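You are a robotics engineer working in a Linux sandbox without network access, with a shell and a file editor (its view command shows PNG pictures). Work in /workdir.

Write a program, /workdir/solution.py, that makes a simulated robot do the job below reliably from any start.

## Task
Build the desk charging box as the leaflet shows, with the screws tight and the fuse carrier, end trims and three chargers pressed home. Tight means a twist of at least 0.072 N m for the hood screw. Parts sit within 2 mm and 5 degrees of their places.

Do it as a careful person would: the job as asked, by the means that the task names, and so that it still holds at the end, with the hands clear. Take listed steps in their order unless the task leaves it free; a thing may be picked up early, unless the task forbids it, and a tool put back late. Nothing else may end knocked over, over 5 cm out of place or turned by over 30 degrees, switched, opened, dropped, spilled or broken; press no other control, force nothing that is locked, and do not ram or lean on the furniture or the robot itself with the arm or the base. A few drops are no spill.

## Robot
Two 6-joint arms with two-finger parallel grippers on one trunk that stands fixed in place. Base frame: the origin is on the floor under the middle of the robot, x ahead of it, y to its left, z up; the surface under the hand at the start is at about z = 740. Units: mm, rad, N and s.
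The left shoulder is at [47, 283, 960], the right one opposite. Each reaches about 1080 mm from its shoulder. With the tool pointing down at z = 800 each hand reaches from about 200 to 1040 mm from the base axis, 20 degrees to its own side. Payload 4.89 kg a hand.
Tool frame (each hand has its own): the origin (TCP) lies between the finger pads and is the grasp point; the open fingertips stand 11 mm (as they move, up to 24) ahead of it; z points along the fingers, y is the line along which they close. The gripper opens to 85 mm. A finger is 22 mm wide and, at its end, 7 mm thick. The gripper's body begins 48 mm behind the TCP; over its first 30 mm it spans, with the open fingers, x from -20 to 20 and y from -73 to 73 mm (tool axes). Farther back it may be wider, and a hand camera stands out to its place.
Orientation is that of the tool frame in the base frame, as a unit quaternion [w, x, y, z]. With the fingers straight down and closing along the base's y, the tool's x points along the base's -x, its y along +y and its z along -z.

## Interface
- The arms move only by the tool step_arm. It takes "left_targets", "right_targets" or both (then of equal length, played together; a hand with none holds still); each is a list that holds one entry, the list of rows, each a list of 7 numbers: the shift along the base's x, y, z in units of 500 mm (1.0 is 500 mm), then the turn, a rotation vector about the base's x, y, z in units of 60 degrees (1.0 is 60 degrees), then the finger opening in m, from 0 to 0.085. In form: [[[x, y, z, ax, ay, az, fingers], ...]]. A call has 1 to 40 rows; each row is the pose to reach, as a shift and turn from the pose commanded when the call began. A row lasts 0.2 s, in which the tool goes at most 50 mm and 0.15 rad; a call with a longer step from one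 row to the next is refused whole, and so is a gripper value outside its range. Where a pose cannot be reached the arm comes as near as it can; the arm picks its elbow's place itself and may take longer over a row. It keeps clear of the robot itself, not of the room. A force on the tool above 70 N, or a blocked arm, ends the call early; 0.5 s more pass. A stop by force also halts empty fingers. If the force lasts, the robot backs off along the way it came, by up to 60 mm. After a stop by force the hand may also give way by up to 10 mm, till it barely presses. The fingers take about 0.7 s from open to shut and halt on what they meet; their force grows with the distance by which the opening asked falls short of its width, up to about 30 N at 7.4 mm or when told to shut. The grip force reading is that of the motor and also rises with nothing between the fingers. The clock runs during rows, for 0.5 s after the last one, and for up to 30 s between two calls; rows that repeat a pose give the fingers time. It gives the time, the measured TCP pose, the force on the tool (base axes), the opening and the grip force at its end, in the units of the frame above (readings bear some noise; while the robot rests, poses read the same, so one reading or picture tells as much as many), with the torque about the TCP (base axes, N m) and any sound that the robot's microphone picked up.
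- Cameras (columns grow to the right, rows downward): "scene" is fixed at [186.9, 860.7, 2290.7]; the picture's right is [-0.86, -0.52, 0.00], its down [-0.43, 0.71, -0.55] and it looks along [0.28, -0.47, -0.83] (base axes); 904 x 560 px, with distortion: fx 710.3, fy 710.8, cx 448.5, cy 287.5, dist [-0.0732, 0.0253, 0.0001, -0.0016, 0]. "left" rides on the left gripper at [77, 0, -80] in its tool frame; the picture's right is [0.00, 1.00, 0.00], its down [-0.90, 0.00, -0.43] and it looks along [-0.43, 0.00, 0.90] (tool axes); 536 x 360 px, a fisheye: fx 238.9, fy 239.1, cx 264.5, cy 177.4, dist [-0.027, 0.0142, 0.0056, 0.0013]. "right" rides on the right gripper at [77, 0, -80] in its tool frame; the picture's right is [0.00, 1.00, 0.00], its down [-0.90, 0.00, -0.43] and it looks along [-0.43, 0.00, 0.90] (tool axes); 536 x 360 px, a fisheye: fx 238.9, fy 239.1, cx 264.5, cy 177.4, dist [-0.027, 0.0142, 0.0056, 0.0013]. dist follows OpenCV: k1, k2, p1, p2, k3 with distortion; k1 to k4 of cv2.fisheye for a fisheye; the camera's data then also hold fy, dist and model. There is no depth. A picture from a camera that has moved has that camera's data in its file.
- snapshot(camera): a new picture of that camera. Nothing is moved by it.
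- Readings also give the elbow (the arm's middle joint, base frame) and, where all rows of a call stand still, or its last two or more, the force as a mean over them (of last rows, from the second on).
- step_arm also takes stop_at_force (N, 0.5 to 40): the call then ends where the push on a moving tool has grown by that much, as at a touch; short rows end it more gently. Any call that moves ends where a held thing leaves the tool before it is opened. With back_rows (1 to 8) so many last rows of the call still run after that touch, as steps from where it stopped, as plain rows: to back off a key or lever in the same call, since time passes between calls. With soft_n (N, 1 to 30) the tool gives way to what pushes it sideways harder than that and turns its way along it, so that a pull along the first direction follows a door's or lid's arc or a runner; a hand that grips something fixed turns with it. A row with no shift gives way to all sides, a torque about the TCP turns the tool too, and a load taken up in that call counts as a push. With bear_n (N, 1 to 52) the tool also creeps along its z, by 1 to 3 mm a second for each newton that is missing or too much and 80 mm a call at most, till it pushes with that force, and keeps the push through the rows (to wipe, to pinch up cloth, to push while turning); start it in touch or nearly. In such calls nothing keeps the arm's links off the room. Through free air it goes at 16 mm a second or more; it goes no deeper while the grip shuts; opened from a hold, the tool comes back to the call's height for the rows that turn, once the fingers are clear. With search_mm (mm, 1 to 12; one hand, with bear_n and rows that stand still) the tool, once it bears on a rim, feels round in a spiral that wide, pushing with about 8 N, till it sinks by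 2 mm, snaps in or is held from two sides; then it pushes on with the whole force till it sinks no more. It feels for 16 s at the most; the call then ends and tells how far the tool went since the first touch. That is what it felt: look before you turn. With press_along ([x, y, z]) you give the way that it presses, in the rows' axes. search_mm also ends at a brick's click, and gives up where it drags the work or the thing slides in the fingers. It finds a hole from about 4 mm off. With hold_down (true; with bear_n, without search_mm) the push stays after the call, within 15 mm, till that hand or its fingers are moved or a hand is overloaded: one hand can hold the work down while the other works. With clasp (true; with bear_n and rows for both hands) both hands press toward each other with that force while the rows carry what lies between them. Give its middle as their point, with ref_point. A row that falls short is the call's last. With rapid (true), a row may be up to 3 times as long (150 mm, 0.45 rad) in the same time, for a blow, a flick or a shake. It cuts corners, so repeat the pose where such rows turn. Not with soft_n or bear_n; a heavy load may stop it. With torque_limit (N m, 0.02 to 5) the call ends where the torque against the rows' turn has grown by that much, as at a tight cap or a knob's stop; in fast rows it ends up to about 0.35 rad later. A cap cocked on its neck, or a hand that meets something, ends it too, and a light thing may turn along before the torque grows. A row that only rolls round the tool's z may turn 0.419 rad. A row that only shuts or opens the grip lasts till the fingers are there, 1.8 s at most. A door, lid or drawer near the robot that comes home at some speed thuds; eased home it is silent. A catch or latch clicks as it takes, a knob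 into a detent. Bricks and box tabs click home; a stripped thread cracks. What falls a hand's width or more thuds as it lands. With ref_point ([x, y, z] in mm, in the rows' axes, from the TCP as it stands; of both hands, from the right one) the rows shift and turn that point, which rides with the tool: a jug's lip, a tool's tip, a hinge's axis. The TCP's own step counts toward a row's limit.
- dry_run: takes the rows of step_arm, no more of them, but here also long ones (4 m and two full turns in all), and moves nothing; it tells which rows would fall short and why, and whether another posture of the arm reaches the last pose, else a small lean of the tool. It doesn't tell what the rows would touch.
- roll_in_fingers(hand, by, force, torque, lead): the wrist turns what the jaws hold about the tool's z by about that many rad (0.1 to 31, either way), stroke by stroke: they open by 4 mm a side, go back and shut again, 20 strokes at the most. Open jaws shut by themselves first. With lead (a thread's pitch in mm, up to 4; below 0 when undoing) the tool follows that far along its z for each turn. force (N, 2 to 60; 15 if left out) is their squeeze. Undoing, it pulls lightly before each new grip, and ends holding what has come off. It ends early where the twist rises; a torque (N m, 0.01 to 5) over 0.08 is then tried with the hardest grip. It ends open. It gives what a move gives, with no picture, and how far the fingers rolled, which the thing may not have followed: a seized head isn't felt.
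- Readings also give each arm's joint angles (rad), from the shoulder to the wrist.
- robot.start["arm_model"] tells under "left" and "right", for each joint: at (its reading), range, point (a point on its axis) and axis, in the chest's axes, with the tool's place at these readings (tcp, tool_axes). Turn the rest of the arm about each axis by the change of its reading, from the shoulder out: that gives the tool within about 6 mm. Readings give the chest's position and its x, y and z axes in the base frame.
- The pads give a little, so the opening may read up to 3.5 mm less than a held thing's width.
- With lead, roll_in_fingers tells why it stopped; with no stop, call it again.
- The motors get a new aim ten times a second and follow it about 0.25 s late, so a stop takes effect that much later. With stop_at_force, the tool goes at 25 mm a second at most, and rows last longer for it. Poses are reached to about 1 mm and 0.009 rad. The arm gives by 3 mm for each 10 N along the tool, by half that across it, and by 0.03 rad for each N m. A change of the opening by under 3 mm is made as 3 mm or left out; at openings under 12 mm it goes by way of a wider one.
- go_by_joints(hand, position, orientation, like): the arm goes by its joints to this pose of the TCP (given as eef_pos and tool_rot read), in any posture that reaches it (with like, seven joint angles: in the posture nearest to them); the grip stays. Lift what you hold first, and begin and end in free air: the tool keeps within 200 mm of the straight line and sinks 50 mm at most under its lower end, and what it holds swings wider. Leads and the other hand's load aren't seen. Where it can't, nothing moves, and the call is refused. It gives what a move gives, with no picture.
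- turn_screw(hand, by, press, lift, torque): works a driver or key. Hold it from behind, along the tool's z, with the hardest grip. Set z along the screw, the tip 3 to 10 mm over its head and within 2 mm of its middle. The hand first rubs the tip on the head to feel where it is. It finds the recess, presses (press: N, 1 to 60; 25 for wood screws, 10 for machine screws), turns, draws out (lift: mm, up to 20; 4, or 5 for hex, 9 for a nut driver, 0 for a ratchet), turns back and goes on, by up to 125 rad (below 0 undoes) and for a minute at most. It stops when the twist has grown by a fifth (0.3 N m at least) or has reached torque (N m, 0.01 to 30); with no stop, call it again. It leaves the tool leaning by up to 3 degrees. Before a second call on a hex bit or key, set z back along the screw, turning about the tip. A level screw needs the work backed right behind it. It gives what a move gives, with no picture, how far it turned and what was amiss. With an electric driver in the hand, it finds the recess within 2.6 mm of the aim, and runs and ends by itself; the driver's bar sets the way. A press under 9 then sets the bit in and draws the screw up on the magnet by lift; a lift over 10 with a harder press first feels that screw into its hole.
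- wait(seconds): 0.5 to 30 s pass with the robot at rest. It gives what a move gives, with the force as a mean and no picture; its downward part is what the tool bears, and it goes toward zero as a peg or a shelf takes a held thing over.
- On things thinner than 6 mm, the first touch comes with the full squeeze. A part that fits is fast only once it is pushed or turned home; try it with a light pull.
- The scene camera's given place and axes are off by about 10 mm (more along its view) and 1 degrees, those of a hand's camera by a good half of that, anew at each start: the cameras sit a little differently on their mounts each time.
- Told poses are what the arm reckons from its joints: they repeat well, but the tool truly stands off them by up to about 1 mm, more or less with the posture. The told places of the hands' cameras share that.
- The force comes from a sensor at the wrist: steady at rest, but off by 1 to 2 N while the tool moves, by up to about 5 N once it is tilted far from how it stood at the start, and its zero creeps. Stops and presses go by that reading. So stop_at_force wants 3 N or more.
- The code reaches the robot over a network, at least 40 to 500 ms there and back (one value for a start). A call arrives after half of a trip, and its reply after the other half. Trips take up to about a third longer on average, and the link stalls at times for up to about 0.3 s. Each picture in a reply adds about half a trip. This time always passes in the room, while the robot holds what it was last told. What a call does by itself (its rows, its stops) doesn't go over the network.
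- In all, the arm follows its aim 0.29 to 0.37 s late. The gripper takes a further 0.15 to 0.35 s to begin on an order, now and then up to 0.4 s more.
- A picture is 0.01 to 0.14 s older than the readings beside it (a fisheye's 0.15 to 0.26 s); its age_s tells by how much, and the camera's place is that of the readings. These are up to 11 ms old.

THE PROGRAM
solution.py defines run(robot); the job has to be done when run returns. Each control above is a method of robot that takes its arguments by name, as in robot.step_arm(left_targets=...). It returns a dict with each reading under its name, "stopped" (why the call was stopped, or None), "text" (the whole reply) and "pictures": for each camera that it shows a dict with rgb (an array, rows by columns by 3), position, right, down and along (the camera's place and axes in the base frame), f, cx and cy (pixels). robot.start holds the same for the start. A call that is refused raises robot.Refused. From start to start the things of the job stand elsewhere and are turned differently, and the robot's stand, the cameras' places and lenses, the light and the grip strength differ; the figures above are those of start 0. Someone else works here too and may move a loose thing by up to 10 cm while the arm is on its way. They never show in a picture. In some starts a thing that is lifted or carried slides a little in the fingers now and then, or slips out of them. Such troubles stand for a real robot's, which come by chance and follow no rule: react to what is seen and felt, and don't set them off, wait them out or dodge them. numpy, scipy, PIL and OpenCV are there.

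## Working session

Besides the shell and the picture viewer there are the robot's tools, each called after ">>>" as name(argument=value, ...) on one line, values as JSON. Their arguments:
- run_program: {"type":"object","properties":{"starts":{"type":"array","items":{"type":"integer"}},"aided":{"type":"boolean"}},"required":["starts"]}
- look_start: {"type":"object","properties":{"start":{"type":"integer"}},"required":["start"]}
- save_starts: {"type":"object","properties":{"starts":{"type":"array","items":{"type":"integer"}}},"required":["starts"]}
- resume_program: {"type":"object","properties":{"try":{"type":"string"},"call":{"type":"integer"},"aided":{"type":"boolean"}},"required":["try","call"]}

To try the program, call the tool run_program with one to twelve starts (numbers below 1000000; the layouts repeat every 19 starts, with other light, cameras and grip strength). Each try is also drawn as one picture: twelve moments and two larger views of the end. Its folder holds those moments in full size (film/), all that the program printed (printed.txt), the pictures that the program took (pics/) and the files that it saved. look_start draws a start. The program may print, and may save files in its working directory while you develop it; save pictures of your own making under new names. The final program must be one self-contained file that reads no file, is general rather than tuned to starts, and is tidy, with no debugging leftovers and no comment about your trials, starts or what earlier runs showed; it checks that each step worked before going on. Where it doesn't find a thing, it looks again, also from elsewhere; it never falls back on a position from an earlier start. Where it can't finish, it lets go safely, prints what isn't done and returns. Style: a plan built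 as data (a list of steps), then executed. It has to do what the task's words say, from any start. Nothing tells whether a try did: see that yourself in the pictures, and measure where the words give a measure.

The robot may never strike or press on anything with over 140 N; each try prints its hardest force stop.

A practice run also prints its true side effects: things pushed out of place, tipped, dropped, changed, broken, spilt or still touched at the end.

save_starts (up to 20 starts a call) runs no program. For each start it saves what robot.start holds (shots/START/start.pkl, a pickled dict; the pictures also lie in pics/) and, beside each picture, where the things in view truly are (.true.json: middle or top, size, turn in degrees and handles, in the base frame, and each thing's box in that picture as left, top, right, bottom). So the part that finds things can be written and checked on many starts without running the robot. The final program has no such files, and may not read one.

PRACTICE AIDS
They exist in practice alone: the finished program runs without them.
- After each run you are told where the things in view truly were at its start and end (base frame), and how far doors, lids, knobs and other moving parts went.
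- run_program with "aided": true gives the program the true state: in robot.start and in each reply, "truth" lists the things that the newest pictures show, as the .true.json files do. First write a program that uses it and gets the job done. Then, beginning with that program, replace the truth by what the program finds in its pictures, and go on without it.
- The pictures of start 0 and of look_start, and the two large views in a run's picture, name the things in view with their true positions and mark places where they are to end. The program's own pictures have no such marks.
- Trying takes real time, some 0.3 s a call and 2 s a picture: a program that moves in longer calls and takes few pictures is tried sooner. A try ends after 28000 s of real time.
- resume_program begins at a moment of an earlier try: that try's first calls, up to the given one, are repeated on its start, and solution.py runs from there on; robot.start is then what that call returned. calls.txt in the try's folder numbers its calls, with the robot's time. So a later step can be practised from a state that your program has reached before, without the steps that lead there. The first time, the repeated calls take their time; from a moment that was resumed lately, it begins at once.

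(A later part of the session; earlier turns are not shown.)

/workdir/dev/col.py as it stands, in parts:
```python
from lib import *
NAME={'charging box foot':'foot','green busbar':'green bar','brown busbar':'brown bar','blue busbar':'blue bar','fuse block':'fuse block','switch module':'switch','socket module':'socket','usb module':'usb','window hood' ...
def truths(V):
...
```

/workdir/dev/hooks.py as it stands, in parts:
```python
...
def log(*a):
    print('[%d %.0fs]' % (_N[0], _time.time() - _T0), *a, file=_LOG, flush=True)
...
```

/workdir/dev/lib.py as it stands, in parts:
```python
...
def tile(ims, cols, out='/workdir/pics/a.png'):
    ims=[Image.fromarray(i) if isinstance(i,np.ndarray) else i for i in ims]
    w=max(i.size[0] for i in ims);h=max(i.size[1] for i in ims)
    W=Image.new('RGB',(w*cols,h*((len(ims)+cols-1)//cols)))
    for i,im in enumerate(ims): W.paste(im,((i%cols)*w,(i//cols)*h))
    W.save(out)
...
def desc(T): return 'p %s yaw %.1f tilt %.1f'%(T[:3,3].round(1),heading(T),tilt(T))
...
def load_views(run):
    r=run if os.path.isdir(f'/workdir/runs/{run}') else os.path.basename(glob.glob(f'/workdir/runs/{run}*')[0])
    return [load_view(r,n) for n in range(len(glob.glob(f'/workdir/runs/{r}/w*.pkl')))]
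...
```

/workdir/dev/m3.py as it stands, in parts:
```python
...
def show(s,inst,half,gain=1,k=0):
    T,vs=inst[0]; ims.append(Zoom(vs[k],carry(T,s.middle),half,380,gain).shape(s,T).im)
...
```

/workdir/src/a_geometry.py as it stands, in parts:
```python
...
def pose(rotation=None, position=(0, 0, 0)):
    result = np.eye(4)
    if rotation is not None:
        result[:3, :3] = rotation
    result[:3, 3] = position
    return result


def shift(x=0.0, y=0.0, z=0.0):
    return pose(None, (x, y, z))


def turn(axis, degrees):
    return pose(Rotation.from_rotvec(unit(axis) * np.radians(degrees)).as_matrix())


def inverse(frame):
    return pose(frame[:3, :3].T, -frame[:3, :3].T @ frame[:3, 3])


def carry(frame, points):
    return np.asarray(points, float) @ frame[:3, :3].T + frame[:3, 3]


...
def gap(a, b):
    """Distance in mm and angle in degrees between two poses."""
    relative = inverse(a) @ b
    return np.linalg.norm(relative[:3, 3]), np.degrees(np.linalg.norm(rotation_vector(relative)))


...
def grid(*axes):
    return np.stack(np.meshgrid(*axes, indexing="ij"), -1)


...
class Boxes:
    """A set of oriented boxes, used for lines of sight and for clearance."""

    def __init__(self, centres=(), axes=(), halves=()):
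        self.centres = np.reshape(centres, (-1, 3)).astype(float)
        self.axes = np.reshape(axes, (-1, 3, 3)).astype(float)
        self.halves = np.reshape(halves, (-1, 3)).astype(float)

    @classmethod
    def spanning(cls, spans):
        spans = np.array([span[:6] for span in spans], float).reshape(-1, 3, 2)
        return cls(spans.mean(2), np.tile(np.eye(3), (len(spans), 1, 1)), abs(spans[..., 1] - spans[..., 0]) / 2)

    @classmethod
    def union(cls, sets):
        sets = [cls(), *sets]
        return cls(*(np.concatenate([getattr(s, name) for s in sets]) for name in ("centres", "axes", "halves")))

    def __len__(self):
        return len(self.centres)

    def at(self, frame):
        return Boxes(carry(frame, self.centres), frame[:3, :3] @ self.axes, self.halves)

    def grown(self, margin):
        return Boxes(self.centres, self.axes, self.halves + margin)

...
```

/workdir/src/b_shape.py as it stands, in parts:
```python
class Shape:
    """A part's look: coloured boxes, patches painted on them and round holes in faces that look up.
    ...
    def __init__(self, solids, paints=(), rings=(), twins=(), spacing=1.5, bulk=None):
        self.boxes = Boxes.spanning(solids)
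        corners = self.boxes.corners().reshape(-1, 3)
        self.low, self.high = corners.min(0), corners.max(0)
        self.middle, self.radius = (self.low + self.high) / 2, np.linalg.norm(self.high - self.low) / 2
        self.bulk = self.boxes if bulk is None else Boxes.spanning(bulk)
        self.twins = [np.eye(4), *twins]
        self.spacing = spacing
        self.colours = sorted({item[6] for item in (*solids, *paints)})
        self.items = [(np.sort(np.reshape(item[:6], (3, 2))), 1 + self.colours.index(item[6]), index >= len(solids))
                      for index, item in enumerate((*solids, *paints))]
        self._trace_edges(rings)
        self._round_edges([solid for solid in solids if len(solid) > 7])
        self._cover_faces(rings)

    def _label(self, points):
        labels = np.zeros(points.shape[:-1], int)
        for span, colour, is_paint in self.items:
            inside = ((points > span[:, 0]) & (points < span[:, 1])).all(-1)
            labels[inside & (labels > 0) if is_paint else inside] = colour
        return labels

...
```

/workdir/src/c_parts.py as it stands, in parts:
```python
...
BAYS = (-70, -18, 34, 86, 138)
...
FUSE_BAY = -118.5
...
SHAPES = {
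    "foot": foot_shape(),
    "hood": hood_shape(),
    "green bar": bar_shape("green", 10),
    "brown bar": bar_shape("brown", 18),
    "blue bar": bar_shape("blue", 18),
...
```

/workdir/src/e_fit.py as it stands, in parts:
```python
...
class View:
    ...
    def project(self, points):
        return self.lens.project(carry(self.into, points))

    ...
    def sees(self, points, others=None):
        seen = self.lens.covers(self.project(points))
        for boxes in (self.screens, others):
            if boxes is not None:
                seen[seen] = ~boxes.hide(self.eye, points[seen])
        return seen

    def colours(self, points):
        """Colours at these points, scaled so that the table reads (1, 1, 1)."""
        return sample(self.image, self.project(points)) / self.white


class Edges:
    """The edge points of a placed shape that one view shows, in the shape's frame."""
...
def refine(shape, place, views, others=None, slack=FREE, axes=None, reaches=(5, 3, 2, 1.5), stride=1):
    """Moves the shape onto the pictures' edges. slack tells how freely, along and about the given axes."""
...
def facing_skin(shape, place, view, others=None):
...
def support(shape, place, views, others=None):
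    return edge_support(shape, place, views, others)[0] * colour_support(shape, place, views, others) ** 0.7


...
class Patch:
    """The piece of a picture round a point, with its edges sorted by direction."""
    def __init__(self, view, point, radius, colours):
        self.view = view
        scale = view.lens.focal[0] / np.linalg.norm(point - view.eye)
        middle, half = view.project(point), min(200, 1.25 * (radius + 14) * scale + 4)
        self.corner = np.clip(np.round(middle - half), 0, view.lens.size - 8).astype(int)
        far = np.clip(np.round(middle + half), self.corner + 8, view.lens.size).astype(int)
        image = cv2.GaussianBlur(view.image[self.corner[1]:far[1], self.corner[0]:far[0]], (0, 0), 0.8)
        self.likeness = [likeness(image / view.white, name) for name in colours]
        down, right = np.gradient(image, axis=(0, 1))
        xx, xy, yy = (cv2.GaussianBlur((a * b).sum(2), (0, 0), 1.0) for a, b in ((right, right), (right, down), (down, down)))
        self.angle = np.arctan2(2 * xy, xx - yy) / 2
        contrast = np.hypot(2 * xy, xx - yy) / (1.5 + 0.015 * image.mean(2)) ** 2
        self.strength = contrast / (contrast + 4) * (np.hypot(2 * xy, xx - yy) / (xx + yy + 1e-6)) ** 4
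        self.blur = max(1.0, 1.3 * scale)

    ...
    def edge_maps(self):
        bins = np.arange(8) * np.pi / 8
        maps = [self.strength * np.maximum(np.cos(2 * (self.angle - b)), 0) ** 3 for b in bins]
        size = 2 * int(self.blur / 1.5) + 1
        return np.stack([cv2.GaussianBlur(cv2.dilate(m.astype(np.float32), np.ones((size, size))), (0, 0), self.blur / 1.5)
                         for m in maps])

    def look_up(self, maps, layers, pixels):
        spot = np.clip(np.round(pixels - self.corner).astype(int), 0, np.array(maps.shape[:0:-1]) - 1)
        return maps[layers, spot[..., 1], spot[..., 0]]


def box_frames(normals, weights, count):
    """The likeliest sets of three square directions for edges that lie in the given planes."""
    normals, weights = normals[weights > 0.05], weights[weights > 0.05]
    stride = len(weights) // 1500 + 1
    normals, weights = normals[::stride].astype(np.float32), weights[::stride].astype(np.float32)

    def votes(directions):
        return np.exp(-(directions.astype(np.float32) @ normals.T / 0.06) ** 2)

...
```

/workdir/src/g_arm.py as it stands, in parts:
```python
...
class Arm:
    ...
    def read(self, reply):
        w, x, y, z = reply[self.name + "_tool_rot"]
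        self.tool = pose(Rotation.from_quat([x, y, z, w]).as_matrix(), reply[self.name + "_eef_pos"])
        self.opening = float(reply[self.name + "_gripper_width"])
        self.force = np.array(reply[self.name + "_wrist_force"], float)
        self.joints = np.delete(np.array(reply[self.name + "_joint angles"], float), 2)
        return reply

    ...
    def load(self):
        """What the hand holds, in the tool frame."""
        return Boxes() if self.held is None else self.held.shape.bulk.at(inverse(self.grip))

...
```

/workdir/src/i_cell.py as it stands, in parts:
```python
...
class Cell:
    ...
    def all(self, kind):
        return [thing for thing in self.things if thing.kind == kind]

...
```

```bash
cd /workdir; cat dev/col.py | head -24; cat > /tmp/a.py <<'E'
exec(open('dev/lib.py').read())
for s in range(19):
    T=[]
    for k in (s,s+19,s+38):
        for f in glob.glob(f'shots/{k}/pics/*.true.json'): T+=json.load(open(f))['things']
    for f in glob.glob(f'runs/006_start{s}/v*.pkl'): T+=pickle.load(open(f,'rb'))['truth']
    U=[]
    for t in T:
        if not any(u['name']==t['name'] and np.linalg.norm(np.subtract(u['centre'],t['centre']))<6 for u in U): U.append(t)
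    g=[t for t in U if t['name']=='green busbar'][0]['centre']
    f=lambda t:'(%d,%d,%d y%d t%d)'%(t['centre'][0]-g[0],t['centre'][1]-g[1],t['centre'][2],t['yaw'],t.get('tilt',0))
    print(s,'g',g[:2],'S',*[f(t) for t in U if t['name']=='hood screw' and not (t['tilt']<3 and t['centre'][2]==760)],'| D',*[f(t) for t in U if 'driver' in t['name']],'| F',*[f(t) for t in U if 'foot' in t['name']])
    pickle.dump(U,open(f'/workdir/shots/all{s}.pkl','wb'))
print(sorted({t['name'] for s in range(19) for t in pickle.load(open(f'/workdir/shots/all{s}.pkl','rb'))}))
E
python3 /tmp/a.py
```

```text
from lib import *
NAME={'charging box foot':'foot','green busbar':'green bar','brown busbar':'brown bar','blue busbar':'blue bar','fuse block':'fuse block','switch module':'switch','socket module':'socket','usb module':'usb','window hood':'hood','fuse carrier':'fuse carrier','hood screw':'screw','end trim':'trim','cube charger':'charger'}
def truths(V):
    out={}
    for v in V:
        for t in (v.truth or []) if v else []:
            if t['name'] in NAME: out[(t['name'],*np.round(np.array(t['centre'][:2])/3))]=t
    return list(out.values())
if __name__=='__main__':
    D={}
    for run in ['004_start0']+[f'006_start{s}' for s in (1,2,3,5,6,8,10,11,12,13,15,17)]:
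        V=[v for v in old_views(run) if v]; print(run,V[0].white,V[-1].white)
        for t in truths(V):
            if t['tilt']>1: continue
            k=NAME[t['name']]; s=SHAPES[k]; T=flat(*t['centre'],t['yaw'])@shift(*-s.middle)
            vs=sorted(V,key=lambda v:np.linalg.norm(v.eye-t['centre'])+1e4*(not v.sees(np.array([t['centre']]))[0]))[:5]
            if k!='screw': T=refine(s,T,vs,slack=(2,2,1,.01,.01,.03),reaches=(2,1.5))
            for v in vs:
                P=carry(T,s.skin); ok=v.sees(P)&(((v.eye-P)*(s.normals@T[:3,:3].T)).sum(1)/np.linalg.norm(v.eye-P,axis=1)>.35)&~s.boxes.at(T).hide(v.eye,carry(T,s.skin+.3*s.normals))
                c=v.colours(P[ok])
                for i,n in enumerate(s.colours):
                    m=s.tints[ok]==i
                    if m.any(): D.setdefault(n+'/'+k,[]).append(np.c_[c[m],s.normals[ok][m,2]])
            if k=='green bar':
0 g [797.0, -15.0] S (-146,-444,743 y125 t78) | D | F (-125,19,762 y-94 t0)
1 g [697.0, -15.0] S (-17,-279,755 y54 t78) (-21,-324,755 y-144 t78) (-115,-471,743 y-38 t78) | D | F (-97,1,762 y-92 t0)
2 g [747.0, 35.0] S (-118,-420,756 y113 t77) (-14,-336,756 y60 t77) | D | F (-185,32,762 y109 t0)
3 g [747.0, -65.0] S (-13,-469,743 y-87 t78) (-16,-259,756 y-44 t77) | D | F (-210,31,762 y105 t0)
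4 g [787.0, -72.0] S (-134,-316,743 y105 t78) (-98,-392,755 y-101 t78) | D | F (-190,-25,762 y-116 t0)
5 g [697.0, 85.0] S (-139,-466,743 y-89 t78) | D | F (-171,14,762 y73 t0)
6 g [697.0, -15.0] S (-103,-444,755 y114 t78) (-140,-259,743 y-94 t78) (-18,-280,755 y-146 t78) | D | F (-140,-20,762 y-85 t0)
7 g [747.0, -65.0] S (-10,-446,756 y16 t77) | D | F (-196,6,762 y84 t0)
8 g [697.0, 85.0] S (54,-222,743 y87 t78) (-140,-286,748 y-126 t180) (-102,-426,756 y160 t77) | D | F (-177,-7,762 y-62 t0)
9 g [747.0, -65.0] S (-143,-258,743 y178 t78) (-150,-455,743 y-160 t78) | D | F (-124,4,762 y-90 t0)
10 g [847.0, 85.0] S (-19,-294,756 y-155 t77) (-80,-318,756 y-169 t77) (-72,-458,747 y-99 t113) | D | F (-179,13,762 y125 t0)
11 g [697.0, -65.0] S (-108,-431,755 y-99 t78) | D | F (-156,9,762 y118 t0)
12 g [697.0, -15.0] S (75,-225,743 y153 t78) (-78,-262,756 y72 t77) (-15,-463,743 y-133 t78) | D | F (-141,2,762 y76 t0)
13 g [797.0, -65.0] S (-14,-452,748 y-74 t0) | D | F (-207,21,762 y99 t0)
14 g [747.0, 35.0] S (-10,-298,756 y97 t77) (-108,-421,756 y-6 t77) | D | F (-88,-20,762 y-89 t0)
15 g [747.0, -115.0] S (-5,-462,743 y-61 t78) | D | F (-198,37,762 y-45 t0)
16 g [791.0, 76.0] S (41,-221,748 y53 t180) (-54,-325,756 y-117 t77) (-134,-390,743 y-81 t78) | D | F (-164,44,762 y-110 t0)
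17 g [797.0, 35.0] S (-13,-295,756 y148 t77) (-44,-333,756 y165 t77) (-105,-435,756 y-54 t77) | D | F (-119,7,762 y-75 t0)
18 g [793.0, -5.0] S | D | F (-202,-31,762 y-95 t0)
['blue busbar', 'brown busbar', 'charging box foot', 'cube charger', 'end trim', 'fuse block', 'fuse carrier', 'green busbar', 'hood screw', 'socket module', 'switch module', 'usb module', 'window hood']
```

```bash
cd /workdir
python3 - <<'E'
import re
p='src/b_shape.py'; s=open(p).read()
s=s.replace('''        self.boxes = Boxes.spanning(solids)
        corners''','''        self.recipe = solids, paints, rings
        self.boxes = Boxes.spanning(solids)
        corners''')
s=s.replace('''    def _label(self, points):''','''    @classmethod
    def joined(cls, members):
        """One shape from several, each given with its offset."""
        solids, paints, rings = [], [], []
        for shape, offset in members:
            for pile, items in zip((solids, paints), shape.recipe):
                pile += [(*(np.array(item[:6]) + np.repeat(offset, 2)), *item[6:]) for item in items]
            rings += [(*np.add(ring[:3], offset), ring[3]) for ring in shape.recipe[2]]
        return cls(solids, paints, rings, spacing=2.5)

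    def _label(self, points):''')
open(p,'w').write(s)

p='src/e_fit.py'; s=open(p).read()
s=s.replace("half = view.project(point), min(200, 1.25 * (radius + 14) * scale + 4)","half = view.project(point), 1.25 * (radius + 14) * scale + 4")
s=s.replace('''def box_frames(''','''def displacements(pivot, xs, ys, zs, axis=Z, angles=(0,)):
    """Every shift along the pivot's axes combined with every turn about one of them."""
    moves = np.repeat([turn(axis, angle) for angle in angles], len(xs) * len(ys) * len(zs), axis=0)
    moves[:, :3, 3] = np.tile(grid(xs, ys, zs).reshape(-1, 3), (len(angles), 1))
    return pivot @ moves @ inverse(pivot)


def steps(reach, step):
    return np.arange(-int(reach / step), int(reach / step) + 1) * step


def hunt(shape, place, views, others, moves, slack, axes=None):
    """Tries the shape displaced in each of these ways and fits the best few. Gives support and pose."""
    lines, length, tints, area = np.zeros(len(moves)), 5.0, np.zeros(len(moves)), 1.0
    for view in views:
        edges, skin = Edges(shape, place, view, others, 2), facing_skin(shape, place, view, others)
        if len(edges.points) < 5 or not len(skin):
            continue
        chosen = slice(None, None, len(edges.points) // 300 + 1)
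        skin = skin[np.random.default_rng(0).permutation(len(skin))[:300]]
        points = carry(place, np.r_[edges.points[chosen], shape.skin[skin]])
        nearest = points[np.argsort(np.linalg.norm(points - view.eye, axis=1))[len(points) // 4]]
        piece = Patch(view, nearest, 2 * shape.radius + np.ptp(moves[:, :3, :3] @ nearest + moves[:, :3, 3], axis=0).max(),
                      shape.colours)
        into = (view.into @ moves).astype(np.float32)
        pixels = view.lens.project(points.astype(np.float32) @ into[:, :3, :3].transpose(0, 2, 1) + into[:, None, :3, 3])
        layers = np.round(np.arctan2(*edges.normals[chosen].T[::-1]) * 8 / np.pi).astype(int) % 8
        weights = np.bincount(shape.tints[skin])[shape.tints[skin]] ** -0.5
        lines += piece.look_up(piece.edge_maps(), layers, pixels[:, :len(layers)]) @ edges.weight[chosen]
        tints += piece.look_up(np.stack(piece.likeness), shape.tints[skin], pixels[:, len(layers):]) @ weights
        length, area = length + edges.weight[chosen].sum(), area + weights.sum()
    trials = []
    for index in np.argsort(-lines * tints)[:40]:
        if len(trials) < 3 and all(max(gap(moves[index] @ place, other)) > 3 for other in trials):
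            trials.append(moves[index] @ place)
    trials = [refine(shape, trial, views, others, slack, axes, (3, 2, 1.5)) for trial in [place, *trials]]
    scores = [support(shape, trial, views, others) for trial in trials]
    best = int(np.argmax(np.array(scores) * np.r_[1.02, np.ones(len(scores) - 1)]))
    return scores[best], trials[best]


def dark_spot(place, radius, views, others, reach=3.5):
    """The middle of a round hole near the origin of a pose, in its xy plane; None if it does not show."""
    offsets = steps(reach + radius + 2, 0.2)
    plane = grid(offsets, offsets, [0])[:, :, 0]
    distance = np.linalg.norm(grid(*[steps(radius + 2, 0.2)] * 2), axis=2)
    disc, ring = (mask.astype(np.float32) for mask in (distance < radius, (distance > radius) & (distance < radius + 2)))
    contrast, count = 0.0, 1e-6
    for view in views:
        points = carry(place, plane.reshape(-1, 3))
        seen = view.sees(points + 0.3 * place[:3, 2], others).reshape(plane.shape[:2]).astype(np.float32)
        light = view.colours(points).mean(1).reshape(seen.shape)
        if seen.mean() > 0.5:
            light = np.minimum(light / np.median(light[seen > 0]), 1) * seen
            inner, outer = (cv2.matchTemplate(light, mask, cv2.TM_CCORR) / (cv2.matchTemplate(seen, mask, cv2.TM_CCORR) + 20)
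                            for mask in (disc, ring))
            contrast, count = contrast + outer - inner, count + 1
    if np.max(contrast) / count < 0.35:
        return None
    best = np.array(np.unravel_index(contrast.argmax(), contrast.shape))
    return carry(place, (*(best - (len(contrast) - 1) / 2) * 0.2, 0))


def box_frames(''')
open(p,'w').write(s)
E
cat > /tmp/a.py <<'E'
exec(open('dev/lib.py').read())
V=load_views('017_start0')
mem=[('foot',(0,0,0)),('hood',(9,0,8)),('fuse block',(FUSE_BAY,0,8)),('fuse carrier',(FUSE_BAY,0,21.7))]+[(k,(b,0,8)) for k,b in zip(('switch','socket','socket','socket','usb'),BAYS)]
t=time.time(); B=Shape.joined([(SHAPES[k],o) for k,o in mem]); print(time.time()-t,len(B.points),len(B.skin),len(B.boxes))
for n,hx,hy in ((4,169,15),(5,169,15),(8,169,-15),(9,169,-15),(14,169,-15),(15,169,-15),(23,-169,15),(24,-169,15),(27,-169,-15),(28,-169,-15)):
    v=V[n]; H=[T for k,T in v.d['things'] if k=='hood'][0]; F=H@shift(-9,0,-8); oth=Boxes.union([SHAPES[k].boxes.at(T) for k,T in v.d['held']])
    t=time.time(); piv=F@shift(hx*.7,0,0)
    sc,T=hunt(B,F,[v],oth,displacements(piv,steps(9,1.5),steps(9,1.5),[0],Z,(-2,0,2)),(5,5,.1,.0005,.0005,.05)); t=time.time()-t
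    hole=T@shift(9+hx,hy,47); p=dark_spot(hole,2.8,[v],oth)
    print(n,'%.2f %.1fs'%(sc,t),desc(T),hole[:3,3].round(1),None if p is None else p.round(1))
E
python3 /tmp/a.py
```

```text
0.1279287338256836 7880 6099 65
4 0.76 0.6s p [672.5   4.8 739.9] yaw -94.1 tilt 0.0 [ 674.7 -173.8  786.9] [ 674.6 -175.2  786.9]
5 0.75 0.6s p [672.5   5.  739.9] yaw -94.1 tilt 0.0 [ 674.8 -173.7  786.9] None
8 0.58 0.5s p [672.2   4.9 739.9] yaw -94.1 tilt 0.0 [ 644.5 -171.6  786.9] [ 644.6 -172.8  786.9]
9 0.74 0.6s p [672.2   4.9 740. ] yaw -94.0 tilt 0.0 [ 644.8 -171.6  786.9] [ 644.5 -173.   786.9]
14 0.68 0.7s p [673.5   5.8 740. ] yaw -94.2 tilt 0.0 [ 645.4 -170.6  786.9] [ 645.5 -173.   786.9]
15 0.73 0.7s p [672.5   4.8 740. ] yaw -94.2 tilt 0.0 [ 644.5 -171.6  787. ] [ 644.6 -173.   787. ]
23 0.71 0.6s p [672.6   5.7 739.9] yaw -93.9 tilt 0.0 [698.6 164.3 786.9] [698.  162.2 786.9]
24 0.75 0.6s p [672.8   4.6 739.8] yaw -94.0 tilt 0.0 [698.9 163.1 786.8] None
27 0.64 0.4s p [673.4   3.7 739.8] yaw -93.8 tilt 0.0 [669.  164.4 786.8] [669.  164.2 786.8]
28 0.74 0.6s p [672.7   3.6 739.8] yaw -94.0 tilt 0.0 [668.8 164.3 786.8] [669.  164.3 786.8]
```

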